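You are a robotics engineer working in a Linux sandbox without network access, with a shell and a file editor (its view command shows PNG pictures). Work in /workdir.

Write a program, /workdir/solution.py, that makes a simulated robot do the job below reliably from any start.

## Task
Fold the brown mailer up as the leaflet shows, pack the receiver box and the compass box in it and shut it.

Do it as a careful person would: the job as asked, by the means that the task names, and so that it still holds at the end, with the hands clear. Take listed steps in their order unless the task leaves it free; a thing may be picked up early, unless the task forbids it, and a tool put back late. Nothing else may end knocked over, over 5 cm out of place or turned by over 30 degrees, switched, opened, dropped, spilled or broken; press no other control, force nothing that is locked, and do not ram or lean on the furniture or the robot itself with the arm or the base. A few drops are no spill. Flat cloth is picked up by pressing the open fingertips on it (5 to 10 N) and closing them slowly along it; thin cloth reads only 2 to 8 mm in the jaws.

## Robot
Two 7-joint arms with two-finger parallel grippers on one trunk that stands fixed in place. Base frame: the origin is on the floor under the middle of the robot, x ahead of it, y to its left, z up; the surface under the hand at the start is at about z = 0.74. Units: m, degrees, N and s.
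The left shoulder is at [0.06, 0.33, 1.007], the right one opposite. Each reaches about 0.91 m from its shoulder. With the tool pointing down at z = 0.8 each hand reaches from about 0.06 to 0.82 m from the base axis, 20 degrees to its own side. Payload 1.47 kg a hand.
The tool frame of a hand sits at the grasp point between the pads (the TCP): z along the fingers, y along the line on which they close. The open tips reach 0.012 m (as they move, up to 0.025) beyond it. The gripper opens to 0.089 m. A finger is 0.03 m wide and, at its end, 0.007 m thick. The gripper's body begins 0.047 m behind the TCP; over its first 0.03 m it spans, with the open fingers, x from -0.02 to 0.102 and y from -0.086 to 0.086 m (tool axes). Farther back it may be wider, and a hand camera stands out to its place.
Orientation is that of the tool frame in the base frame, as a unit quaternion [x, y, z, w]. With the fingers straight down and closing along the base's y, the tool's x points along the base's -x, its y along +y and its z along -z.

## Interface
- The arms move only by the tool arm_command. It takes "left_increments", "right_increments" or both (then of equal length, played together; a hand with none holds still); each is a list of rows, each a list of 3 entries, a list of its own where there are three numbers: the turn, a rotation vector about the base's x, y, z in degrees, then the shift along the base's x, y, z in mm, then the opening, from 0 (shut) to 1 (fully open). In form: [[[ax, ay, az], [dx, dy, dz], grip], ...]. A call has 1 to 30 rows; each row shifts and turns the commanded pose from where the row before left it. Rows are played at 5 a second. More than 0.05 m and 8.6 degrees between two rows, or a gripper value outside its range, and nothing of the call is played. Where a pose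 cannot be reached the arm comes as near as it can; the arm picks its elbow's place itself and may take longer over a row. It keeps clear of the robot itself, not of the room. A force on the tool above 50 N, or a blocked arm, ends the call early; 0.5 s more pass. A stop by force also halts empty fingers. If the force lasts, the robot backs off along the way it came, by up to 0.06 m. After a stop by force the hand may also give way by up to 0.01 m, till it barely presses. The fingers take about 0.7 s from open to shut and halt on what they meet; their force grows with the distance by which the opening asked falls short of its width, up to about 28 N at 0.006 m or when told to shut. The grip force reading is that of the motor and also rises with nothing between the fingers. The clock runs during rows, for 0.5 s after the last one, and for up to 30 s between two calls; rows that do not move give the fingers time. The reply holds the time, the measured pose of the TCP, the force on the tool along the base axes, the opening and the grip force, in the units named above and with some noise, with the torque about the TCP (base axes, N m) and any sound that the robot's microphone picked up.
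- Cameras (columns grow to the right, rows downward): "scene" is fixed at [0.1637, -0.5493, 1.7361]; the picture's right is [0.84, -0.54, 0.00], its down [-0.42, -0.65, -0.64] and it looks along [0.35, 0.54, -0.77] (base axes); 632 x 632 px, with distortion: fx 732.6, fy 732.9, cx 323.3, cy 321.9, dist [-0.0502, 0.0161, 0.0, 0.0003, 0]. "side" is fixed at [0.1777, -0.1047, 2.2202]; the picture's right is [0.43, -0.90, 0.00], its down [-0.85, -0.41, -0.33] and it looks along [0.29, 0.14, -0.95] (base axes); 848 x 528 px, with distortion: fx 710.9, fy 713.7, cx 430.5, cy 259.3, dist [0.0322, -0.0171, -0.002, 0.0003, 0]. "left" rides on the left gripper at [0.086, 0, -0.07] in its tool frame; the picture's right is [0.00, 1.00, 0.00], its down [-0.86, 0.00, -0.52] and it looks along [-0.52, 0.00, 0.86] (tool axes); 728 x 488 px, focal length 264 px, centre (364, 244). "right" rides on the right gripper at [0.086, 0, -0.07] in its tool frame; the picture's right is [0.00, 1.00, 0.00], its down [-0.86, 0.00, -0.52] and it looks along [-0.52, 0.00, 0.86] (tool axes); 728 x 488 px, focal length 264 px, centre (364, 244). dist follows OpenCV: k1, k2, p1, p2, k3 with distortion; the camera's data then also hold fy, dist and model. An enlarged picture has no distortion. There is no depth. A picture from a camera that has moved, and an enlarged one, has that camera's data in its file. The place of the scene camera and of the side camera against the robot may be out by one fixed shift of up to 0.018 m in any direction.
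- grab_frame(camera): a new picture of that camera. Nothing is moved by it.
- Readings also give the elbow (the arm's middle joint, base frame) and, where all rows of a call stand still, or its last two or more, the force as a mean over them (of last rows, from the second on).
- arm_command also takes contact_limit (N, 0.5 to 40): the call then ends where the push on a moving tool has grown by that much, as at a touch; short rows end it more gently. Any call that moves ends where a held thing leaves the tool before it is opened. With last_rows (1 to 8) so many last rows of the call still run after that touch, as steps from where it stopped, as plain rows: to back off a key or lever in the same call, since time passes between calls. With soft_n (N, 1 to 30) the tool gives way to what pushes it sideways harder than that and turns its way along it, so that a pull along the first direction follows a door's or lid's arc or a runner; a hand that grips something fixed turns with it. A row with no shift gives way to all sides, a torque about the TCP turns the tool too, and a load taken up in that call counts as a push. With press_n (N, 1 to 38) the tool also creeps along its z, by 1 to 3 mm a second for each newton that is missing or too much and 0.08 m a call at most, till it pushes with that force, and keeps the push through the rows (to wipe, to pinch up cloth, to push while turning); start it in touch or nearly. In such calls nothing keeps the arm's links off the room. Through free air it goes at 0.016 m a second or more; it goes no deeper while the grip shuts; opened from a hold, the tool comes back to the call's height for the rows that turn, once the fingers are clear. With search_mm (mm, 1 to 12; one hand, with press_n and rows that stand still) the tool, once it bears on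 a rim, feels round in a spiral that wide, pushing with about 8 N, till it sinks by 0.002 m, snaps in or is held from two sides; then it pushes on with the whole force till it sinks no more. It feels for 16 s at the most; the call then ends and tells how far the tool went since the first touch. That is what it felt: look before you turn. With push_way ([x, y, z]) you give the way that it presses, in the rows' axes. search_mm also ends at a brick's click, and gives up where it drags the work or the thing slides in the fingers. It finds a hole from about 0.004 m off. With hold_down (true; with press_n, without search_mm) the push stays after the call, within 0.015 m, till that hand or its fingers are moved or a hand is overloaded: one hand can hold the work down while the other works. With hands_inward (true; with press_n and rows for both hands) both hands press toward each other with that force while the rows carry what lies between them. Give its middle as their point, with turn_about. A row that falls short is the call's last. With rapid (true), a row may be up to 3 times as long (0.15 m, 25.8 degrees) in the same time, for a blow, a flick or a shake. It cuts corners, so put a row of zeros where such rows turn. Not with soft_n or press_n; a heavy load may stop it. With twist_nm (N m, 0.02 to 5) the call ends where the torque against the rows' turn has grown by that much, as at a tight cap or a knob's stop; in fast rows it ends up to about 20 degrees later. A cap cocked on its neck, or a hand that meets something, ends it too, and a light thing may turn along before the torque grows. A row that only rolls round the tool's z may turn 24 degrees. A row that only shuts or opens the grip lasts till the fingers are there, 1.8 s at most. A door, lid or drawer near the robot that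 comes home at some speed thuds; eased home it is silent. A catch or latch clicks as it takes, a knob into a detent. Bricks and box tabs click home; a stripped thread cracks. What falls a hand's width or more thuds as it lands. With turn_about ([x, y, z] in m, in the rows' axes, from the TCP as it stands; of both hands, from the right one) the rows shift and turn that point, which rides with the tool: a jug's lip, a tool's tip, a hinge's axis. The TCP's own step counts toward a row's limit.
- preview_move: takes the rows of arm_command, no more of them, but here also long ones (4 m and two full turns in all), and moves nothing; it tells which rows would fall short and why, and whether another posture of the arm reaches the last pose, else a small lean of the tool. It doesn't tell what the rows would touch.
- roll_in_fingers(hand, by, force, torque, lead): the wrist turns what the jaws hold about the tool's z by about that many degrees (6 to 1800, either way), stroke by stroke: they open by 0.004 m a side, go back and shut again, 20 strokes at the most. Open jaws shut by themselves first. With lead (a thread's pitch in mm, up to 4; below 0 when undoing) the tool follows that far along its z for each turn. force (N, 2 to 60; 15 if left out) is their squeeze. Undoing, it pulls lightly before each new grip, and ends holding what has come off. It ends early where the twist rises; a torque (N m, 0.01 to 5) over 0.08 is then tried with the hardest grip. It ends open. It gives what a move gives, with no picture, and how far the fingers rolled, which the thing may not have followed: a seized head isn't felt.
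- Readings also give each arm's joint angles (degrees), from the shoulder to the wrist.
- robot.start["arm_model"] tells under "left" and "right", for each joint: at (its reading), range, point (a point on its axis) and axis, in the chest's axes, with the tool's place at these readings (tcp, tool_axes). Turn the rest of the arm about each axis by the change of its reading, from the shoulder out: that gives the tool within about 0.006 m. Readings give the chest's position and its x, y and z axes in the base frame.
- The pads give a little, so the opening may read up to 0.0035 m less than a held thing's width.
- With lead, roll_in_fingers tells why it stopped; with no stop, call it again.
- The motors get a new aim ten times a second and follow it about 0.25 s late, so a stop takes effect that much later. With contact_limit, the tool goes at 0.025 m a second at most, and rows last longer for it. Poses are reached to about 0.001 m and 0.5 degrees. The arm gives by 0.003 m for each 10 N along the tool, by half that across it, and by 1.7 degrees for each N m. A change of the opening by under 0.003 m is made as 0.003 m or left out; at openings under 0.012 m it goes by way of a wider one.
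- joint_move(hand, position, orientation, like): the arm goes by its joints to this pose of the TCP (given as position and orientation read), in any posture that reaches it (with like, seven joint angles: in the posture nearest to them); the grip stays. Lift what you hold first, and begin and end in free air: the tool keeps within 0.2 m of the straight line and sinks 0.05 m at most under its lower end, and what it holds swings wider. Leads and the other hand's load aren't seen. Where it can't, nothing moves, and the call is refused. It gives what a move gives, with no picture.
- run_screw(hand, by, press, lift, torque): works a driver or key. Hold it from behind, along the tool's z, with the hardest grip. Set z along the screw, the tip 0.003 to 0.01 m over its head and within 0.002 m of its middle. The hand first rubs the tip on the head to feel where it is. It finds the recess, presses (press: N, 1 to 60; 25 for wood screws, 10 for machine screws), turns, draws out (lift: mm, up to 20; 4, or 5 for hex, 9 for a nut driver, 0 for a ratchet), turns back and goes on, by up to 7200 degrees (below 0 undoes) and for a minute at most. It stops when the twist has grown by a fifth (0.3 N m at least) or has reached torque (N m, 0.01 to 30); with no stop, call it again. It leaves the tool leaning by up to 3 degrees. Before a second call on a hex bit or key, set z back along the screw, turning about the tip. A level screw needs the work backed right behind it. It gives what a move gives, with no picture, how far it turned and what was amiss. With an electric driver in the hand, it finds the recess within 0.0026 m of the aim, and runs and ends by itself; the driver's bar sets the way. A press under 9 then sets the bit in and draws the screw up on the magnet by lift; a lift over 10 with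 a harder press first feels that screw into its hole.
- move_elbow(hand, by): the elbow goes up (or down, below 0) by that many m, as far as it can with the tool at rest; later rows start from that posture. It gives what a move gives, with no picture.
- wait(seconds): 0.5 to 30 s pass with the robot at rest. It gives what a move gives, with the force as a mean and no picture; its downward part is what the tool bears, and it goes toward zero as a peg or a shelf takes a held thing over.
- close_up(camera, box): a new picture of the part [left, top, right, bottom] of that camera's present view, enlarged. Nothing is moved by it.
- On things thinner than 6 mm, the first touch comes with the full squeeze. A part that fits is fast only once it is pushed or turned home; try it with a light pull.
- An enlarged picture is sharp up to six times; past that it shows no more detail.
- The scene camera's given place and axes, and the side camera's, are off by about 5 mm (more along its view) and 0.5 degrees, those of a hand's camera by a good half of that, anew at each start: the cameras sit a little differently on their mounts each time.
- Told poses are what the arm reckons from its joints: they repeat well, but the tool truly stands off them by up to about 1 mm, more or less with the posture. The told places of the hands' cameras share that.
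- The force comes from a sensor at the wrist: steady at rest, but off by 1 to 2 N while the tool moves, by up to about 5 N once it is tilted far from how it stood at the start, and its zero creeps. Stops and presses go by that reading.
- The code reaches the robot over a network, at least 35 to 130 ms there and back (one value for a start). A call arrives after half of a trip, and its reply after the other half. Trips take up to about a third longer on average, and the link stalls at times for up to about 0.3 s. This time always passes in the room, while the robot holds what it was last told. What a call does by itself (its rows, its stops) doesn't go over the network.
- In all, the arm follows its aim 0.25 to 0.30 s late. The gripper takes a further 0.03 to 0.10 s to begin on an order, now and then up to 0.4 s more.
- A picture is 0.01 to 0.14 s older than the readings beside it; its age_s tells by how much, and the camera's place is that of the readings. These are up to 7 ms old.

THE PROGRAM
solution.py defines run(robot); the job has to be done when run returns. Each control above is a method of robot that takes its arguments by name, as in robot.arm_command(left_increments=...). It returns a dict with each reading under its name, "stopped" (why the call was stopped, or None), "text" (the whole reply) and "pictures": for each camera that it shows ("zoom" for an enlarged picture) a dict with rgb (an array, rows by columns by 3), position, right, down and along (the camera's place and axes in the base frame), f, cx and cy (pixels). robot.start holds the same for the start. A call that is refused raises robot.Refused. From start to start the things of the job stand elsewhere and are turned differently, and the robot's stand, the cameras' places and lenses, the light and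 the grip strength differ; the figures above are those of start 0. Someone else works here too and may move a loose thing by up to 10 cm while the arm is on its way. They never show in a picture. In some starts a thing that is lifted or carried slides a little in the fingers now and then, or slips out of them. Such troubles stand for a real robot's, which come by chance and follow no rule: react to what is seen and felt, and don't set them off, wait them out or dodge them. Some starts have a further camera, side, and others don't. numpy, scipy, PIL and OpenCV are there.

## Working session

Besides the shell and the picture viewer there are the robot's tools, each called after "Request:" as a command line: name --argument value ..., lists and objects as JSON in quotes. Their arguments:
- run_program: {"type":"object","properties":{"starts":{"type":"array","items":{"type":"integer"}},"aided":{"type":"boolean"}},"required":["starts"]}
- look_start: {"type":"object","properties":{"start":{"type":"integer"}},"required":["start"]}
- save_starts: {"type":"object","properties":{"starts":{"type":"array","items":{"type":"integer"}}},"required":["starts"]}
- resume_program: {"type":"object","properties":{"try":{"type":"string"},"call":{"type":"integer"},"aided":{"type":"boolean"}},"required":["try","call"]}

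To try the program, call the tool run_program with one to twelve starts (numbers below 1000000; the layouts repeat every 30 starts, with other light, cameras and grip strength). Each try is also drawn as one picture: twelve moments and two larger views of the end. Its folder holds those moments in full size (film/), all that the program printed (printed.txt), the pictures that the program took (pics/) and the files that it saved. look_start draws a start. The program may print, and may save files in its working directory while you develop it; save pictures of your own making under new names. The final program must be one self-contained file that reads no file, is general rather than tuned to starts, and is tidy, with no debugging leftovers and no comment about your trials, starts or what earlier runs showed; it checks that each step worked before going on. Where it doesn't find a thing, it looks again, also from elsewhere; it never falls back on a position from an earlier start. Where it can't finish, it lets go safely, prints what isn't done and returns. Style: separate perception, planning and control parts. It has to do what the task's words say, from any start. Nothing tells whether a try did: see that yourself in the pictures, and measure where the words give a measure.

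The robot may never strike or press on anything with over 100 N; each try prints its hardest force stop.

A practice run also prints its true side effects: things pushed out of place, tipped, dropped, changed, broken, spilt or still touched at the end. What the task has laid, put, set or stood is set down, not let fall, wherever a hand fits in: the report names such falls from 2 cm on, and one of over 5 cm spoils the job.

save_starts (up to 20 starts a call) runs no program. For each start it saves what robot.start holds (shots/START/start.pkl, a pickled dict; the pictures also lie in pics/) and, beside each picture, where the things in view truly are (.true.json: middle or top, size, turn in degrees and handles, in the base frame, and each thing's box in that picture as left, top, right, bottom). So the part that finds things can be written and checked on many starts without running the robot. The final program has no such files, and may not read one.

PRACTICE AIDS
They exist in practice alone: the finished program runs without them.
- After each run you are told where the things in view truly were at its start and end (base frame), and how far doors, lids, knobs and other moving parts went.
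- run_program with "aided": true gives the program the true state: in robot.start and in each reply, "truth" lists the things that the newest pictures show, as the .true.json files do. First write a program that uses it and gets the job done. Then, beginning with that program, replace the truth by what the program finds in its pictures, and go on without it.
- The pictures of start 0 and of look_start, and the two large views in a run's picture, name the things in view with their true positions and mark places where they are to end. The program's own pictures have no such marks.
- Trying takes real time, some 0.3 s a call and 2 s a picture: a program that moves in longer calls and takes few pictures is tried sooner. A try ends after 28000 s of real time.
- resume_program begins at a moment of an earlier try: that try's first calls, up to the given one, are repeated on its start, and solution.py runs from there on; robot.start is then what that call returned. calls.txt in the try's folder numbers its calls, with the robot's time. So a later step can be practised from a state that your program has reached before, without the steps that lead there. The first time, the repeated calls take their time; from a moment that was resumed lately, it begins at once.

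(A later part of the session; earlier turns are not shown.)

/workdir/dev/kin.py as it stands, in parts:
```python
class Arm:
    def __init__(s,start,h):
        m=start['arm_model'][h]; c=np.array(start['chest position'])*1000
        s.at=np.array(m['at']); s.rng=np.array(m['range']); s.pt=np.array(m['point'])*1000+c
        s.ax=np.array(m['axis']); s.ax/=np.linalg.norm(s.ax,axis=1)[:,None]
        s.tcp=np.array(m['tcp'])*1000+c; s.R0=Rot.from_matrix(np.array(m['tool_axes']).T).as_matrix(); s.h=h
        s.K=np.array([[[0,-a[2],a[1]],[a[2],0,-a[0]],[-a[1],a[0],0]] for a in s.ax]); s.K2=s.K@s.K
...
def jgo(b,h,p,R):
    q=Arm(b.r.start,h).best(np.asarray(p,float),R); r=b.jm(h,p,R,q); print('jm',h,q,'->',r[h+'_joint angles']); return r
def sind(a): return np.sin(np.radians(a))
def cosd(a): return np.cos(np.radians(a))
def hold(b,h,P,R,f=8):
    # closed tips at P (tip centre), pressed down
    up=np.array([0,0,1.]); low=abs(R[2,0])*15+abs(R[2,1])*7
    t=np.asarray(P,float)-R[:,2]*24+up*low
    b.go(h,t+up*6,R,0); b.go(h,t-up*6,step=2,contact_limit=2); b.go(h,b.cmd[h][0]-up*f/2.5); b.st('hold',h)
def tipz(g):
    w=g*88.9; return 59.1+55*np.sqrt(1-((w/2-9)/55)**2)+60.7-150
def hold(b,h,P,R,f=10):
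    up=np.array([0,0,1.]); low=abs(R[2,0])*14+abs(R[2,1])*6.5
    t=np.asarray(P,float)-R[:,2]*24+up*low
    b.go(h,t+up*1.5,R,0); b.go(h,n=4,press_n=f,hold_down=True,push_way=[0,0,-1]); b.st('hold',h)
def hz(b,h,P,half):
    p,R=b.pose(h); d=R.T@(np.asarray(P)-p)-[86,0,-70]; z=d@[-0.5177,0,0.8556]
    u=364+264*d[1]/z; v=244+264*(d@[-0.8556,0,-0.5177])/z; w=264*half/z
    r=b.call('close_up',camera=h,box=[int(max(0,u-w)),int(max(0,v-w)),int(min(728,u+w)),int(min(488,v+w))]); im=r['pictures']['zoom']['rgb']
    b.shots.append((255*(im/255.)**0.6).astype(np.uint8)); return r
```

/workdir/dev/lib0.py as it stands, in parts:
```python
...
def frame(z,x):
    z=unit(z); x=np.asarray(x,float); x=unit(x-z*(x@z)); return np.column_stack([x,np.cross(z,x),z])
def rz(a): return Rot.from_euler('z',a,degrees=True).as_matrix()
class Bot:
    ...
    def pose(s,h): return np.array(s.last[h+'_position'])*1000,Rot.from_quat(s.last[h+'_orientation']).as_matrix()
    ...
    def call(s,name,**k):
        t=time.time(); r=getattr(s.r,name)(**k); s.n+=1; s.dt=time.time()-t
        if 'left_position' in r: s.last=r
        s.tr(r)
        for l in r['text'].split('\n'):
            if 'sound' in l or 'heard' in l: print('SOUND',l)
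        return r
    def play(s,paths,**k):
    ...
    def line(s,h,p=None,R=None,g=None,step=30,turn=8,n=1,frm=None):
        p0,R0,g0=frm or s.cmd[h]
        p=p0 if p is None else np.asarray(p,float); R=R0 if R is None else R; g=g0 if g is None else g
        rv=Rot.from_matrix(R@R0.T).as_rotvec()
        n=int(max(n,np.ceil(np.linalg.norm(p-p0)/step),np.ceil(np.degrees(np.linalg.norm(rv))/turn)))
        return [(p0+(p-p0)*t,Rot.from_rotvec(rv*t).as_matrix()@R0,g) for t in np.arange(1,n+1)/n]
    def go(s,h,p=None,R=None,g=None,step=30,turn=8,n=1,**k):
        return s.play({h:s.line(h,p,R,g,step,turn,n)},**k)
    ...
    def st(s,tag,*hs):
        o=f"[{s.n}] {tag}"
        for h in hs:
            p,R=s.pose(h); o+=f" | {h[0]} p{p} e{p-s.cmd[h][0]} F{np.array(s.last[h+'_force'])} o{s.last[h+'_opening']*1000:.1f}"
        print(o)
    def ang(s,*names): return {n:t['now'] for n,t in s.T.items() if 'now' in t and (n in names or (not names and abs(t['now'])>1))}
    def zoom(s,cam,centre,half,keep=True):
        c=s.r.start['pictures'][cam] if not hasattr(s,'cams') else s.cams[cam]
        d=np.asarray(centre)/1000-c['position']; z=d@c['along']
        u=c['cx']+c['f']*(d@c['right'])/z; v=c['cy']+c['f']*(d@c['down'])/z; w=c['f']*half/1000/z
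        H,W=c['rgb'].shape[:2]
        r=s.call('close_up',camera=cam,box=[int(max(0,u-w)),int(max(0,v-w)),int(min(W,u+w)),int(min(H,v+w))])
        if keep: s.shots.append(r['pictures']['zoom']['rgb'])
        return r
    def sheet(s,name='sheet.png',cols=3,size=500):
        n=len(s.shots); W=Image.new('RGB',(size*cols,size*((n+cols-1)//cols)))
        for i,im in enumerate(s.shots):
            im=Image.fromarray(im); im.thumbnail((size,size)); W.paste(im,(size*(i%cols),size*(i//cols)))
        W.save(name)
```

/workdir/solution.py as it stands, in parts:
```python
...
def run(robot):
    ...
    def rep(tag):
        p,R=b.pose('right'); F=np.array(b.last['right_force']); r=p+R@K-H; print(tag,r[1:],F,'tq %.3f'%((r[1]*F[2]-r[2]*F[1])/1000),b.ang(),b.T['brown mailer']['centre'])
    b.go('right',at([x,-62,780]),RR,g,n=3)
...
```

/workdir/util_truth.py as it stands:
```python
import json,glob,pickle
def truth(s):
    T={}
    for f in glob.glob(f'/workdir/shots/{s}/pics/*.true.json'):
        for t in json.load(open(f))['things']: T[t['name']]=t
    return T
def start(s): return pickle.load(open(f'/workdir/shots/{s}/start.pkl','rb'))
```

Request:
run_program --starts '[4]' --aided true

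```text
start 4: the program crashed; ended at 79 s after 21 calls; force stops 1, the hardest at 50 N; side effects: dx mailer is still touched; picture: runs/014_start4/film.png
truly, at the start (base frame, m): brown mailer middle [0.495, 0.07, 0.741], turned 0.0 degrees; receiver box middle [0.524, 0.414, 0.748], turned -170.0 degrees; brown mailer inside top [0.495, 0.074, 0.743], turned 0.0 degrees; compass box middle [0.507, -0.2, 0.748], turned 0.0 degrees; brown mailer front wall middle [0.495, -0.016, 0.741], turned to 0.0 degrees (shut 90.0, open 0.0); brown mailer left front ear middle [0.38, -0.015, 0.741], turned to -0.0 degrees (shut 90.0, open 0.0); brown mailer right front ear middle [0.61, -0.014, 0.741], turned to -0.0 degrees (shut 90.0, open 0.0); brown mailer left outer wall middle [0.372, 0.07, 0.741], turned to -0.0 degrees (shut 90.0, open 0.0); brown mailer left lid wing middle [0.391, 0.241, 0.741], turned to 0.0 degrees (shut 90.0, open 0.0); brown mailer left wall top middle [0.339, 0.07, 0.741], turned to -0.0 degrees (shut 90.0, open 0.0); brown mailer left back ear middle [0.38, 0.155, 0.741], turned to 0.0 degrees (shut 90.0, open 0.0); brown mailer lid middle [0.495, 0.241, 0.741], turned to -0.0 degrees (shut 90.0, open 0.0); brown mailer back wall middle [0.495, 0.156, 0.741], turned to -0.0 degrees (shut 90.0, open 0.0); brown mailer left inner wall middle [0.307, 0.07, 0.741], turned to -0.0 degrees (shut 90.0, open 0.0); brown mailer right outer wall middle [0.618, 0.07, 0.741], turned to -0.0 degrees (shut 90.0, open 0.0); brown mailer tuck flap middle [0.495, 0.321, 0.741], turned to -0.0 degrees (shut 90.0, open 0.0)
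truly, at the end (base frame, m): brown mailer middle [0.499, 0.072, 0.741], turned -1.0 degrees; receiver box middle [0.524, 0.414, 0.748], turned -170.0 degrees; brown mailer inside top [0.499, 0.076, 0.743], turned -1.0 degrees; compass box middle [0.507, -0.2, 0.748], turned 0.0 degrees; brown mailer back wall middle [0.5, 0.159, 0.741], turned to 0.0 degrees (shut 90.0, open 0.0); brown mailer front wall middle [0.498, -0.013, 0.741], turned to 0.0 degrees (shut 90.0, open 0.0); brown mailer left front ear middle [0.383, -0.011, 0.742], turned to 0.0 degrees (shut 90.0, open 0.0); brown mailer left outer wall middle [0.376, 0.074, 0.742], turned to 0.0 degrees (shut 90.0, open 0.0); brown mailer right outer wall middle [0.622, 0.071, 0.742], turned to 0.0 degrees (shut 90.0, open 0.0); brown mailer left back ear middle [0.385, 0.159, 0.742], turned to 0.0 degrees (shut 90.0, open 0.0); brown mailer right back ear middle [0.615, 0.156, 0.742], turned to 0.0 degrees (shut 90.0, open 0.0); brown mailer lid middle [0.502, 0.243, 0.741], turned to -0.0 degrees (shut 90.0, open 0.0); brown mailer right front ear middle [0.613, -0.014, 0.742], turned to 0.0 degrees (shut 90.0, open 0.0); brown mailer left wall top middle [0.343, 0.075, 0.742], turned to -0.0 degrees (shut 90.0, open 0.0); brown mailer right wall top middle [0.655, 0.07, 0.742], turned to -0.0 degrees (shut 90.0, open 0.0); brown mailer left lid wing middle [0.398, 0.245, 0.742], turned to 0.0 degrees (shut 90.0, open 0.0)
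truly, parts that move: brown mailer front wall turns from 90 (shut) to 0 (open) degrees: 0 at the start, 0 to 0 on the way, 0 at the end; brown mailer left front ear turns from 90 (shut) to 0 (open) degrees: -0 at the start, -0 to -0 on the way, 0 at the end; brown mailer right front ear turns from 90 (shut) to 0 (open) degrees: -0 at the start, -0 to -0 on the way, 0 at the end; brown mailer left outer wall turns from 90 (shut) to 0 (open) degrees: -0 at the start, -0 to 0.1 on the way, 0 at the end; brown mailer left lid wing turns from 90 (shut) to 0 (open) degrees: 0 at the start, 0 to 0 on the way, 0 at the end; brown mailer left wall top turns from 90 (shut) to 0 (open) degrees: -0 at the start, -0 to -0 on the way, -0 at the end; brown mailer left back ear turns from 90 (shut) to 0 (open) degrees: 0 at the start, 0 to 0 on the way, 0 at the end; brown mailer lid turns from 90 (shut) to 0 (open) degrees: -0 at the start, -0 to -0 on the way, -0 at the end
-0.015 {} [0.499, 0.072, 0.741]
6 [-50.1   3.3] [ 0.4  0.  -0.2] tq 0.010 {} [0.499, 0.072, 0.741]
10 [-49.1   6.9] [ 0.2  0.1 -0.3] tq 0.014 {} [0.499, 0.072, 0.741]
15 [-47.6  11.7] [ 0.2 -0.1 -0.2] tq 0.011 {} [0.499, 0.072, 0.741]
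20 [-46.8  16. ] [ 0.2 -0.1 -0.1] tq 0.006 {} [0.499, 0.072, 0.741]
25 [-45.   19.3] [ 0.1 -0.2 -0.3] tq 0.017 {} [0.499, 0.072, 0.741]
30 [-43.2  23.4] [ 0.2 -0.2 -0.3] tq 0.018 {} [0.499, 0.072, 0.741]
40 [-38.5  30.6] [ 0.  -0.4 -0.3] tq 0.024 {} [0.499, 0.072, 0.741]
50 [-33.2  35.7] [ 0.   0.  -0.3] tq 0.010 {} [0.499, 0.072, 0.741]
{}
{}
{}
Traceback (most recent call last):
AttributeError: '_idat' object has no attribute 'fileno'

During handling of the above exception, another exception occurred:

Traceback (most recent call last):
  File "solution.py", line 162, in run
    b.sheet()
    ~~~~~~~^^
  File "solution.py", line 74, in sheet
    W.save(name)
    ~~~~~~^^^^^^
ValueError: cannot write empty image
```

```bash
cd /workdir; head -9 runs/014_start4/printed.txt; sed -i 's/        n=len(s.shots); W=/        if not s.shots: return\n        n=len(s.shots); W=/' dev/lib0.py
```

```text
jm left [ 17.6   8.9   1.5 129.4  45.8  40.8  73.8] -> [22.2, 9.0, -3.4, 129.1, 46.4, 41.7, 73.4]
[3] hold | l p[496.3  91.6 770.8] e[0. 0. 0.] F[-7.9  3.2 22.5] o0.0
jm right [ 29.9   7.1  -0.2 127.3   0.   45.6  29.7] -> [27.3, 7.3, 2.5, 127.1, -0.1, 45.8, 29.9]
STOP stopped in row 5 (left hand): the force on the tool passed its limit at 50 N (the readings are from after the stop); the commanded pose is now the measured one []
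push [-56.8  -1.6] [-0.2  0.2  0.8] tq -0.045 {} [0.498, 0.072, 0.741]
3 [-49.3   1.2] [0.  0.1 0.3] tq -0.015 {} [0.499, 0.072, 0.741]
6 [-50.1   3.3] [ 0.4  0.  -0.2] tq 0.010 {} [0.499, 0.072, 0.741]
10 [-49.1   6.9] [ 0.2  0.1 -0.3] tq 0.014 {} [0.499, 0.072, 0.741]
15 [-47.6  11.7] [ 0.2 -0.1 -0.2] tq 0.011 {} [0.499, 0.072, 0.741]
```

```bash
cd /workdir; cat > dev/topv.py <<'E'
import sys; sys.path.insert(0,'/workdir')
from util_truth import *
import numpy as np,cv2
def proj(c,P):
    d=P-c['position']; z=d@c['along']; x=d@c['right']/z; y=d@c['down']/z
    if 'dist' in c:
        k1,k2,p1,p2,k3=c['dist']; r=x*x+y*y; f=1+k1*r+k2*r*r+k3*r**3
        x,y=x*f+2*p1*x*y+p2*(r+2*x*x),y*f+p1*(r+2*y*y)+2*p2*x*y
    return c['cx']+c['f']*x,c['cy']+c.get('fy',c['f'])*y
def top(c,res=0.0035):
    xs=np.arange(1.05,0.2,-res); ys=np.arange(0.65,-0.65,-res); X,Y=np.meshgrid(xs,ys,indexing='ij')
    u,v=proj(c,np.dstack([X,Y,X*0+0.741])); im=cv2.remap(c['rgb'],u.astype('f4'),v.astype('f4'),cv2.INTER_LINEAR)
    for x in (0.3,0.5,0.7,0.9): cv2.line(im,(0,int((1.05-x)/res)),(12,int((1.05-x)/res)),(255,0,0),1)
    cv2.line(im,(int(.65/res),len(xs)-12),(int(.65/res),len(xs)),(255,0,0),1)
    return im
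if __name__=='__main__':
    ims=[]
    for s in range(30):
        im=top(start(s)['pictures']['side']); cv2.putText(im,str(s),(15,20),0,0.7,(255,0,0),2); ims.append(im)
    cv2.imwrite('pics/tops.png',np.vstack([np.hstack(ims[i:i+5]) for i in range(0,30,5)])[...,::-1])
E
python3 dev/topv.py
```

```text
(no output)
```

View /workdir/pics/tops.png

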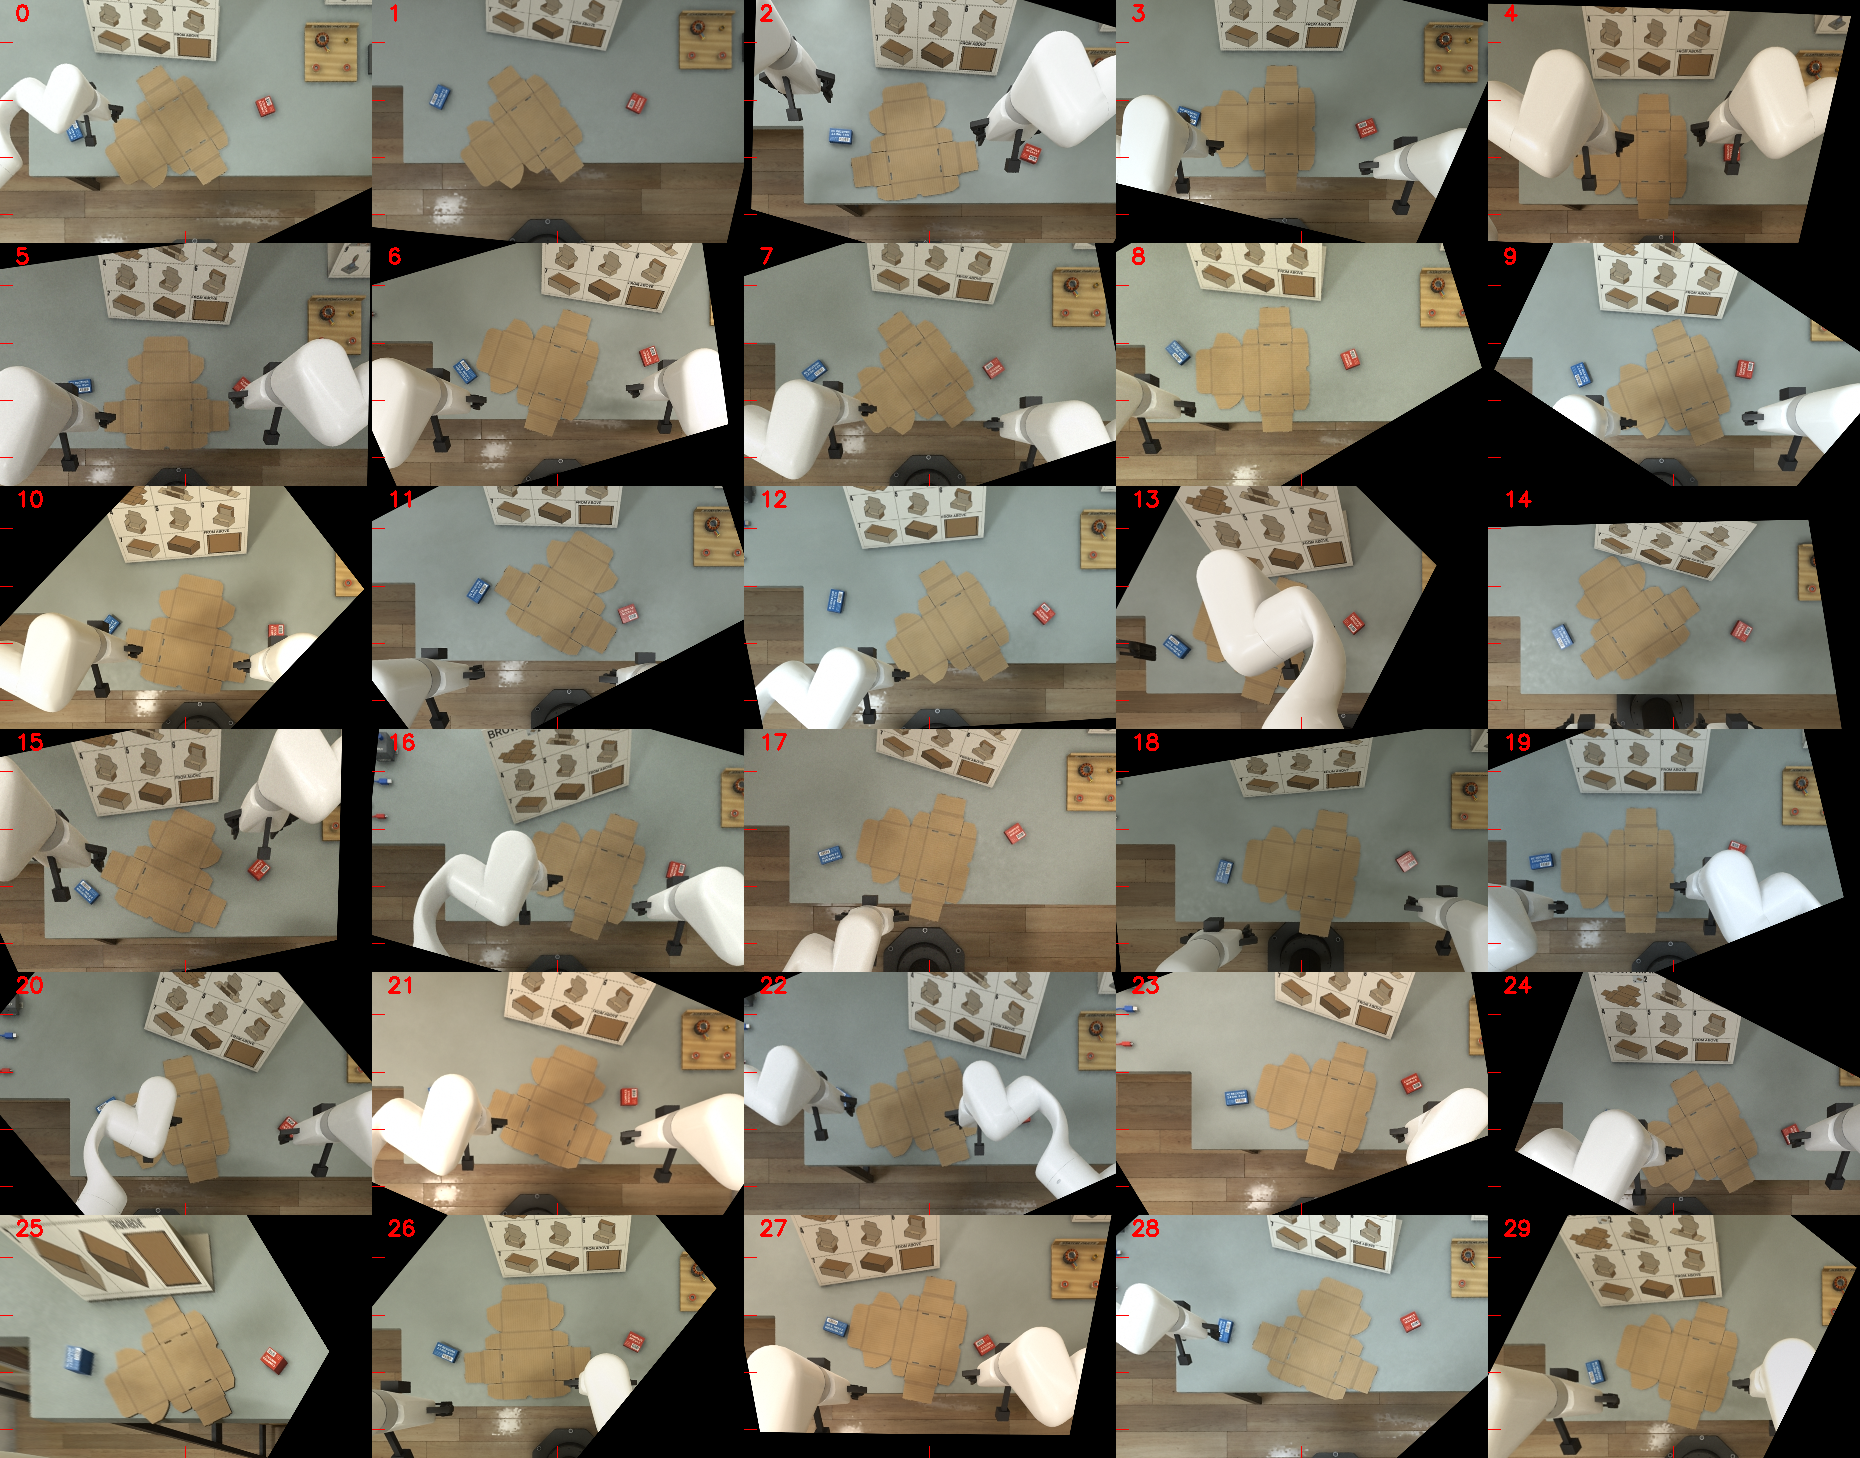

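```bash
cd /workdir; cat > dev/e1.py <<'E'
def run(robot):
    b=Bot(robot)
    C=np.array(b.T['brown mailer']['centre'])*1000
    RL=frame([-sind(25),-sind(15),-cosd(25)],[1,0,0])
    jgo(b,'left',C+[30,30,130],RL)
    hold(b,'left',[C[0]+10,C[1]+30,743],RL,4)
    b.go('left',b.cmd['left'][0]+[-40,0,0],step=5,press_n=4,push_way=[0,0,-1]); b.st('slid','left'); print(b.T['brown mailer'])
    b.go('left',n=4,press_n=12,hold_down=True,push_way=[0,0,-1]); b.st('hold','left')
    C=np.array(b.T['brown mailer']['centre'])*1000
    H=np.array([C[0]-56.5,C[1]-45,741.5])
    ori=lambda t:frame([sind(t),0.25,-cosd(t)],[0,-1,0])
    K=np.array([0,-6.5,24]); RR=ori(30)
    if (RR@K-RR[:,2]*24)[0]<0: K[1]*=-1
    def at(pt): return np.asarray(pt)-RR@K
    jgo(b,'right',at(H+[-80,0,100]),RR)
    def rep(tag):
        p,R=b.pose('right'); F=np.array(b.last['right_force']); r=p+R@K-H; print(tag,r[::2],F,'tq %.3f'%((r[0]*F[2]-r[2]*F[0])/1000),b.ang())
    b.go('right',at(H+[-72,0,-8]),g=0); rep('down')
    pt=lambda a:H+50*np.array([-cosd(a),0,sind(a)])+1.5*np.array([-sind(a),0,-cosd(a)])
    b.go('right',at(H+[-56,0,-8])); rep('under')
    for a in (4,8,12,16,20,30,45,60,75,90,105,120,135):
        RR=ori(max(30,min(a-55,50)))
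        b.go('right',at(pt(a)),RR,step=3,turn=3); rep(a)
        if a>20 and b.T['front wall']['now']<5: break
        if a in (30,60,90,120,135):
            b.zoom('scene',[400,60,790],130)
            for k in (10,20,30):
                b.go('right',at(pt(a-k)),step=3,n=4); rep(f'   back{k}')
            b.go('right',at(pt(a-15)),step=3); b.go('right',at(pt(a)),step=3)
    b.go('right',at(pt(100)),step=5);b.go('right',at(pt(70)),step=5)
    for k in range(3): b.call('wait',seconds=15); print(b.ang())
    b.sheet()
E
cat dev/lib0.py dev/kin.py dev/e1.py > solution.py
```

```text
(no output)
```

Request:
run_program --starts '[5]' --aided true

```text
start 5: the program ran to its end; ended at 77 s after 19 calls; force stops 0; side effects: dx mailer is still touched; picture: runs/015_start5/film.png
truly, at the start (base frame, m): brown mailer middle [0.442, 0.07, 0.741], turned -89.0 degrees; receiver box middle [0.543, 0.367, 0.748], turned -84.0 degrees; brown mailer inside top [0.446, 0.07, 0.743], turned -89.0 degrees; compass box middle [0.54, -0.197, 0.748], turned -132.0 degrees; brown mailer right inner wall middle [0.444, -0.118, 0.741], turned to 0.0 degrees (shut 90.0, open 0.0); brown mailer right wall top middle [0.444, -0.086, 0.741], turned to 0.0 degrees (shut 90.0, open 0.0); brown mailer right outer wall middle [0.443, -0.053, 0.741], turned to -0.0 degrees (shut 90.0, open 0.0); brown mailer right front ear middle [0.359, -0.046, 0.741], turned to -0.0 degrees (shut 90.0, open 0.0); brown mailer right back ear middle [0.528, -0.044, 0.741], turned to 0.0 degrees (shut 90.0, open 0.0); brown mailer left inner wall middle [0.44, 0.258, 0.741], turned to 0.0 degrees (shut 90.0, open 0.0); brown mailer left wall top middle [0.44, 0.226, 0.741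], turned to 0.0 degrees (shut 90.0, open 0.0); brown mailer left front ear middle [0.356, 0.184, 0.741], turned to -0.0 degrees (shut 90.0, open 0.0); brown mailer left outer wall middle [0.441, 0.193, 0.741], turned to -0.0 degrees (shut 90.0, open 0.0); brown mailer right lid wing middle [0.614, -0.032, 0.741], turned to 0.0 degrees (shut 90.0, open 0.0); brown mailer left back ear middle [0.525, 0.186, 0.741], turned to 0.0 degrees (shut 90.0, open 0.0); brown mailer front wall middle [0.356, 0.069, 0.741], turned to 0.0 degrees (shut 90.0, open 0.0)
truly, at the end (base frame, m): brown mailer middle [0.423, 0.067, 0.741], turned -86.0 degrees; receiver box middle [0.543, 0.367, 0.748], turned -84.0 degrees; brown mailer inside top [0.427, 0.068, 0.743], turned -86.0 degrees; compass box middle [0.54, -0.197, 0.748], turned -132.0 degrees; brown mailer front wall middle [0.338, 0.061, 0.742], turned to 0.3 degrees (shut 90.0, open 0.0); brown mailer left outer wall middle [0.414, 0.19, 0.742], turned to 0.0 degrees (shut 90.0, open 0.0); brown mailer back wall middle [0.509, 0.074, 0.741], turned to 0.0 degrees (shut 90.0, open 0.0); brown mailer right front ear middle [0.348, -0.054, 0.742], turned to 0.0 degrees (shut 90.0, open 0.0); brown mailer left back ear middle [0.499, 0.189, 0.742], turned to 0.0 degrees (shut 90.0, open 0.0); brown mailer left front ear middle [0.33, 0.175, 0.742], turned to 0.0 degrees (shut 90.0, open 0.0); brown mailer left wall top middle [0.411, 0.223, 0.742], turned to -0.0 degrees (shut 90.0, open 0.0); brown mailer right outer wall middle [0.433, -0.055, 0.741], turned to 0.0 degrees (shut 90.0, open 0.0); brown mailer left inner wall middle [0.409, 0.255, 0.742], turned to -0.0 degrees (shut 90.0, open 0.0); brown mailer right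 wall top middle [0.435, -0.088, 0.741], turned to 0.0 degrees (shut 90.0, open 0.0); brown mailer lid middle [0.593, 0.081, 0.742], turned to -0.0 degrees (shut 90.0, open 0.0); brown mailer right back ear middle [0.517, -0.04, 0.742], turned to 0.0 degrees (shut 90.0, open 0.0)
truly, parts that move: brown mailer right inner wall turns from 90 (shut) to 0 (open) degrees: 0 at the start, 0 to 0 on the way, 0 at the end; brown mailer right wall top turns from 90 (shut) to 0 (open) degrees: 0 at the start, 0 to 0 on the way, 0 at the end; brown mailer right outer wall turns from 90 (shut) to 0 (open) degrees: -0 at the start, -0 to -0 on the way, 0 at the end; brown mailer right front ear turns from 90 (shut) to 0 (open) degrees: -0 at the start, -0 to -0 on the way, 0 at the end; brown mailer right back ear turns from 90 (shut) to 0 (open) degrees: 0 at the start, 0 to 0 on the way, 0 at the end; brown mailer left inner wall turns from 90 (shut) to 0 (open) degrees: 0 at the start, 0 to 0 on the way, -0 at the end; brown mailer left wall top turns from 90 (shut) to 0 (open) degrees: 0 at the start, 0 to 0 on the way, -0 at the end; brown mailer left front ear turns from 90 (shut) to 0 (open) degrees: -0 at the start, -0 to -0 on the way, 0 at the end
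jm left [ 17.5  20.3   1.8 107.4  22.2  72.6   5.3] -> [17.4, 20.3, 1.9, 107.5, 22.2, 72.4, 5.3]
[3] hold | l p[461.4 105.5 770.3] e[0. 0. 0.] F[-2.1  0.8  5. ] o0.0
[4] slid | l p[422.3 106.  770.5] e[0. 0. 0.] F[ 1.5 -0.2  4.5] o0.0
{'name': 'brown mailer', 'centre': [0.418, 0.068, 0.741], 'size': [0.186, 0.113, 0.003], 'yaw': -88.0, 'tilt': 0, 'foot_top_z': [0.74, 0.743]}
[5] hold | l p[422.3 106.  770. ] e[0. 0. 0.] F[-0.6  2.  11.7] o0.0
jm right [ 80.4   6.5   4.7 140.2 115.3 -31.3  47.5] -> [81.4, 6.5, 3.6, 140.1, 115.7, -31.2, 47.0]
down [-72.3  -8.1] [-0.7  0.3  0.3] tq -0.027 {}
under [-57.8  -8.5] [-4.7 -1.4  0. ] tq -0.040 {}
4 [-51.3   1. ] [-4.2 -1.  -0.5] tq 0.030 {'front wall': 2.3}
8 [-51.    3.9] [-4.1 -1.  -1.4] tq 0.087 {'front wall': 5.0}
12 [-50.2   7.4] [-3.8 -0.7 -1.5] tq 0.103 {'front wall': 5.3}
16 [-49.3  10.5] [-4.1 -0.8 -1.5] tq 0.117 {'front wall': 6.1}
20 [-47.4  15.7] [-0.6  0.   0.2] tq -0.000 {}
30 [-43.9  24. ] [-0.8  0.1  0. ] tq 0.019 {}
{}
{}
{}
```

```bash
cd /workdir; cat > dev/e1.py <<'E'
def run(robot):
    b=Bot(robot)
    cen=lambda:np.array(b.T['brown mailer']['centre'])*1000
    C=cen()
    RL=frame([0,0,-1],[1,0,0])
    b.go('right',[400,-350,1000])
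    jgo(b,'left',C+[50,0,130],RL)
    for g,tilt,pre,step,d in ((0,0,1.5,3,-30),(0,0,4,3,30),(0,0,4,10,-30),(1,0,1.5,3,30),(1,0,4,3,-30),(0,20,3,3,30),(0,20,3,3,-30),(1,0,3,3,-45)):
        R=frame([sind(tilt),0,-cosd(tilt)],[1,0,0]); C=cen(); P=np.array([C[0]+30,C[1],743+14*sind(tilt)])-R[:,2]*tipz(g)
        b.go('left',P+[0,0,10],R,g,n=3); b.go('left',P-[0,0,pre],n=3); F0=np.array(b.last['left_force']); C=cen(); p0=b.pose('left')[0]
        b.go('left',P+[d,0,-pre],step=step); print(g,tilt,pre,step,d,F0,np.array(b.last['left_force']),b.pose('left')[0]-p0,cen()-C,b.T['brown mailer']['yaw'])
        b.go('left',b.cmd['left'][0]+[0,0,15])
    C=cen(); print(C)
    RL=frame([-sind(25),-sind(15),-cosd(25)],[1,0,0])
    b.go('left',C+[30,40,70],RL,0)
    hold(b,'left',[C[0]+5,C[1]+30,743],RL,12)
    C=cen()
    H=np.array([C[0]-56.5,C[1]-45,741.5])
    ori=lambda t:frame([sind(t)*.9,sind(t)*.43,-cosd(t)],[0.9,0.43,1])
    K=np.array([14,0,22]); RR=ori(58)
    def at(pt): return np.asarray(pt)-RR@K
    jgo(b,'right',at(H+[-80,0,100]),RR)
    def rep(tag):
        p,R=b.pose('right'); F=np.array(b.last['right_force'])-F0; r=p+R@K-H; print(tag,r[::2],F,'tq %.3f'%((r[0]*F[2]-r[2]*F[0])/1000),b.ang())
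    b.go('right',at(H+[-72,0,-15]),g=0); F0=np.array(b.last['right_force']); rep('down')
    pt=lambda a:H+48*np.array([-cosd(a),0,sind(a)])+4*np.array([-sind(a),0,-cosd(a)])
    b.go('right',at(H+[-48,0,-15])); rep('under')
    for a in (4,8,12,20,30,45,60,75,90,105,120,135):
        b.go('right',at(pt(a)),RR,step=3,turn=3); rep(a)
        if a>20 and b.T['front wall']['now']<5: break
        if a in (30,60,90,120,135):
            b.zoom('scene',[400,60,790],130)
            for k in (10,20,30):
                b.go('right',at(pt(a-k)),step=3,n=4); rep(f'   back{k}')
            b.go('right',at(pt(a-15)),step=3); b.go('right',at(pt(a)),step=3)
    b.go('right',at(pt(100)),step=5);b.go('right',at(pt(70)),step=5)
    for k in range(3): b.call('wait',seconds=15); print(b.ang())
    b.sheet()
E
cat dev/lib0.py dev/kin.py dev/e1.py > solution.py
```

```text
(no output)
```

Request:
run_program --starts '[5]' --aided true

```text
start 5: the program ran to its end; ended at 125 s after 50 calls; force stops 0; side effects: dx mailer is still touched; picture: runs/016_start5/film.png
truly, at the start (base frame, m): brown mailer middle [0.442, 0.07, 0.741], turned -89.0 degrees; receiver box middle [0.543, 0.367, 0.748], turned -84.0 degrees; brown mailer inside top [0.446, 0.07, 0.743], turned -89.0 degrees; compass box middle [0.54, -0.197, 0.748], turned -132.0 degrees; brown mailer right inner wall middle [0.444, -0.118, 0.741], turned to 0.0 degrees (shut 90.0, open 0.0); brown mailer right wall top middle [0.444, -0.086, 0.741], turned to 0.0 degrees (shut 90.0, open 0.0); brown mailer right outer wall middle [0.443, -0.053, 0.741], turned to -0.0 degrees (shut 90.0, open 0.0); brown mailer right front ear middle [0.359, -0.046, 0.741], turned to -0.0 degrees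 (shut 90.0, open 0.0); brown mailer right back ear middle [0.528, -0.044, 0.741], turned to 0.0 degrees (shut 90.0, open 0.0); brown mailer left inner wall middle [0.44, 0.258, 0.741], turned to 0.0 degrees (shut 90.0, open 0.0); brown mailer left wall top middle [0.44, 0.226, 0.741], turned to 0.0 degrees (shut 90.0, open 0.0); brown mailer left front ear middle [0.356, 0.184, 0.741], turned to -0.0 degrees (shut 90.0, open 0.0); brown mailer left outer wall middle [0.441, 0.193, 0.741], turned to -0.0 degrees (shut 90.0, open 0.0); brown mailer right lid wing middle [0.614, -0.032, 0.741], turned to 0.0 degrees (shut 90.0, open 0.0); brown mailer left back ear middle [0.525, 0.186, 0.741], turned to 0.0 degrees (shut 90.0, open 0.0); brown mailer front wall middle [0.356, 0.069, 0.741], turned to 0.0 degrees (shut 90.0, open 0.0)
truly, at the end (base frame, m): brown mailer middle [0.4, 0.054, 0.741], turned -88.0 degrees; receiver box middle [0.543, 0.367, 0.748], turned -84.0 degrees; brown mailer inside top [0.404, 0.054, 0.743], turned -88.0 degrees; compass box middle [0.54, -0.197, 0.748], turned -132.0 degrees; brown mailer front wall middle [0.314, 0.051, 0.742], turned to 0.1 degrees (shut 90.0, open 0.0); brown mailer back wall middle [0.486, 0.056, 0.741], turned to 0.0 degrees (shut 90.0, open 0.0); brown mailer right front ear middle [0.319, -0.063, 0.742], turned to 0.0 degrees (shut 90.0, open 0.0); brown mailer left outer wall middle [0.397, 0.177, 0.742], turned to 0.1 degrees (shut 90.0, open 0.0); brown mailer left back ear middle [0.481, 0.171, 0.742], turned to 0.0 degrees (shut 90.0, open 0.0); brown mailer left wall top middle [0.396, 0.21, 0.742], turned to -0.0 degrees (shut 90.0, open 0.0); brown mailer left front ear middle [0.312, 0.166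, 0.742], turned to 0.0 degrees (shut 90.0, open 0.0); brown mailer right outer wall middle [0.404, -0.069, 0.741], turned to 0.0 degrees (shut 90.0, open 0.0); brown mailer left inner wall middle [0.395, 0.242, 0.742], turned to -0.0 degrees (shut 90.0, open 0.0); brown mailer lid middle [0.57, 0.059, 0.742], turned to -0.0 degrees (shut 90.0, open 0.0); brown mailer right back ear middle [0.488, -0.058, 0.742], turned to 0.0 degrees (shut 90.0, open 0.0); brown mailer right wall top middle [0.405, -0.102, 0.742], turned to -0.0 degrees (shut 90.0, open 0.0)
truly, parts that move: brown mailer right inner wall turns from 90 (shut) to 0 (open) degrees: 0 at the start, 0 to 0 on the way, 0 at the end; brown mailer right wall top turns from 90 (shut) to 0 (open) degrees: 0 at the start, 0 to 0 on the way, -0 at the end; brown mailer right outer wall turns from 90 (shut) to 0 (open) degrees: -0 at the start, -0 to 0.1 on the way, 0 at the end; brown mailer right front ear turns from 90 (shut) to 0 (open) degrees: -0 at the start, -0 to -0 on the way, 0 at the end; brown mailer right back ear turns from 90 (shut) to 0 (open) degrees: 0 at the start, 0 to 0 on the way, 0 at the end; brown mailer left inner wall turns from 90 (shut) to 0 (open) degrees: 0 at the start, 0 to 0 on the way, -0 at the end; brown mailer left wall top turns from 90 (shut) to 0 (open) degrees: 0 at the start, 0 to 0 on the way, -0 at the end; brown mailer left front ear turns from 90 (shut) to 0 (open) degrees: -0 at the start, -0 to -0 on the way, 0 at the end
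jm left [ 31.6  13.   -0.6 117.4   0.2  49.6  30.9] -> [34.1, 13.3, -3.2, 117.0, 0.9, 50.0, 30.3]
0 0 1.5 3 -30 [-1.2  0.7  4.1] [2.2 0.7 5.6] [-30.    0.2  -0.2] [-12.  -1.   0.] -89.0
0 0 4 3 30 [-3.   1.9  8. ] [-4.  -0.2 10.7] [29.7 -1.1  0.2] [16. -1.  0.] -89.0
0 0 4 10 -30 [-2.6  1.5  8.3] [2.  1.5 8.3] [-26.4   0.1   0.3] [-15.  -1.   0.] -89.0
1 0 1.5 3 30 [-1.8  0.8  3.8] [-2.3  0.1  5.5] [29.7 -0.3 -0.2] [24. -1.  0.] -89.0
1 0 4 3 -30 [-3.4  2.  10. ] [2.2 0.9 8.4] [-27.3  -0.2  -0.2] [-23.  -2.   0.] -89.0
0 20 3 3 30 [-1.6  2.6  7.8] [-3.3  1.6 10.9] [29.  -0.4 -0.2] [19. -3.  0.] -89.0
0 20 3 3 -30 [-1.3  2.5  7.9] [2.7 1.8 8.4] [-28.4  -0.3   0.1] [-13.  -2.   0.] -89.0
1 0 3 3 -45 [-2.2  1.   6.5] [2.  0.5 6.3] [-44.1  -0.2   0.1] [-37.  -3.   0.] -88.0
[399.  54. 742.]
[37] hold | l p[413.5  90.4 770.1] e[0. 0. 0.] F[-4.   2.  11.6] o0.0
jm right [ 97.9  23.5   3.4 160.2  73.6 -60.2   3.7] -> [96.3, 23.6, 4.8, 160.3, 73.2, -60.9, 3.8]
STOP None ["right hand out of reach, approached as far as the arm can: row 4 (row 4: the arm would meet the robot's body; short by 0.022 m and 0.0 degrees)"]
down [-72.8   6.7] [0. 0. 0.] tq -0.000 {}
STOP None ["right hand out of reach, approached as far as the arm can: row 1 (row 1: the arm would meet the robot's body; short by 0.015 m and 0.0 degrees)"]
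under [-73.1   6.1] [-0.1  0.   0.3] tq -0.021 {}
4 [-73.1   6.1] [0.  0.  0.2] tq -0.015 {}
8 [-72.2   9.2] [0.  0.  0.3] tq -0.022 {}
12 [-72.5  12.2] [-0.2  0.   0.2] tq -0.012 {}
20 [-70.2  19.5] [-0.2 -0.1  0.1] tq -0.003 {}
30 [-68.6  27.9] [0.1 0.1 0.1] tq -0.010 {}
{}
{}
{}
```

```bash
cd /workdir; cat $(ls -d runs/* | tail -1)/printed.txt | head -22
```

```text
jm left [ 31.6  13.   -0.6 117.4   0.2  49.6  30.9] -> [34.1, 13.3, -3.2, 117.0, 0.9, 50.0, 30.3]
0 0 1.5 3 -30 [-1.2  0.7  4.1] [2.2 0.7 5.6] [-30.    0.2  -0.2] [-12.  -1.   0.] -89.0
0 0 4 3 30 [-3.   1.9  8. ] [-4.  -0.2 10.7] [29.7 -1.1  0.2] [16. -1.  0.] -89.0
0 0 4 10 -30 [-2.6  1.5  8.3] [2.  1.5 8.3] [-26.4   0.1   0.3] [-15.  -1.   0.] -89.0
1 0 1.5 3 30 [-1.8  0.8  3.8] [-2.3  0.1  5.5] [29.7 -0.3 -0.2] [24. -1.  0.] -89.0
1 0 4 3 -30 [-3.4  2.  10. ] [2.2 0.9 8.4] [-27.3  -0.2  -0.2] [-23.  -2.   0.] -89.0
0 20 3 3 30 [-1.6  2.6  7.8] [-3.3  1.6 10.9] [29.  -0.4 -0.2] [19. -3.  0.] -89.0
0 20 3 3 -30 [-1.3  2.5  7.9] [2.7 1.8 8.4] [-28.4  -0.3   0.1] [-13.  -2.   0.] -89.0
1 0 3 3 -45 [-2.2  1.   6.5] [2.  0.5 6.3] [-44.1  -0.2   0.1] [-37.  -3.   0.] -88.0
[399.  54. 742.]
[37] hold | l p[413.5  90.4 770.1] e[0. 0. 0.] F[-4.   2.  11.6] o0.0
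jm right [ 97.9  23.5   3.4 160.2  73.6 -60.2   3.7] -> [96.3, 23.6, 4.8, 160.3, 73.2, -60.9, 3.8]
STOP None ["right hand out of reach, approached as far as the arm can: row 4 (row 4: the arm would meet the robot's body; short by 0.022 m and 0.0 degrees)"]
down [-72.8   6.7] [0. 0. 0.] tq -0.000 {}
STOP None ["right hand out of reach, approached as far as the arm can: row 1 (row 1: the arm would meet the robot's body; short by 0.015 m and 0.0 degrees)"]
under [-73.1   6.1] [-0.1  0.   0.3] tq -0.021 {}
4 [-73.1   6.1] [0.  0.  0.2] tq -0.015 {}
8 [-72.2   9.2] [0.  0.  0.3] tq -0.022 {}
12 [-72.5  12.2] [-0.2  0.   0.2] tq -0.012 {}
20 [-70.2  19.5] [-0.2 -0.1  0.1] tq -0.003 {}
30 [-68.6  27.9] [0.1 0.1 0.1] tq -0.010 {}
{}
```

```bash
cd /workdir; cat >> dev/kin.py <<'E'
UP=np.array([0,0,1.])
def boxf(b):
    m=b.T['brown mailer']; R=rz(m['yaw']); c=np.array(m['centre'])*1000; c[2]=740
    return (lambda p:c+R@np.asarray(p,float)),(lambda v:R@np.asarray(v,float))
def flift(b,h,H,u,L,angles,push=5,lean=6,cam=None,follow=0.0,rep=False):
    # H hinge point at mid thickness, u outward unit
    s=np.cross(UP,u)
    if cam is not None and s@cam<0: s=-s
    def pose(a,l,dz=0):
        t=lean-follow*a
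        R=frame(u*sind(t)-UP*cosd(t),s); K=np.array([0,-6.5*np.sign(R[:,1]@u),24])
        return H+l*(u*cosd(a)+UP*sind(a))-1.5*(UP*cosd(a)-u*sind(a))+UP*dz-R@K,R,0
    p,R,_=pose(0,L+6,-0.8)
    jgo(b,h,p+UP*100,R); b.go(h,p+UP*10,R,0); F0=np.array(b.last[h+'_force']); b.go(h,p,n=2)
    b.go(h,pose(0,L-push,-0.8)[0],n=4); a0=0
    for a in angles:
        b.play({h:[pose(x,L-push) for x in np.linspace(a0,a,max(2,int((a-a0)*L/57/3))+1)[1:]]}); a0=a
        F=np.array(b.last[h+'_force'])-F0; r=u*cosd(a)+UP*sind(a); n=UP*cosd(a)-u*sind(a)
        print('  lift',a,'Fr %.1f Ft %.2f tq %.3f'%(F@r,-F@n,-F@n*L/1000),b.ang())
    b.go(h,pose(a0,L+15)[0],step=5); print('  released',b.ang())
E
cat > dev/e1.py <<'E'
def run(robot):
    b=Bot(robot)
    W,V=boxf(b)
    RR=frame(V([-sind(12),0,-cosd(12)]),V([0,1,0]))
    jgo(b,'right',W([20,0,130]),RR)
    hold(b,'right',W([10,0,3]),RR,12)
    W,V=boxf(b)
    flift(b,'left',W([-93.2,0,1.5]),V([-1,0,0]),124,(3,6,10,15,20,30,40),cam=V([0,1,0]))
    b.zoom('scene',W([-120,0,30]),130)
    b.go('left',b.cmd['left'][0]+UP*50)
    W,V=boxf(b)
    flift(b,'left',W([-90,-80,1.5]),V([-1,0,0]),50,(3,6,10,15,20,30,40),cam=V([0,1,0]))
    b.zoom('scene',W([-120,0,30]),130)
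    b.go('left',b.cmd['left'][0]+UP*100)
    W,V=boxf(b)
    flift(b,'left',W([-20,56.5,1.5]),V([0,1,0]),220.7,(3,6,10,15,20,30),cam=V([1,0,0]))
    b.zoom('scene',W([0,100,30]),200)
    for k in range(2): b.call('wait',seconds=15); print(b.ang())
    b.sheet()
E
cat dev/lib0.py dev/kin.py dev/e1.py > solution.py
```

```text
(no output)
```

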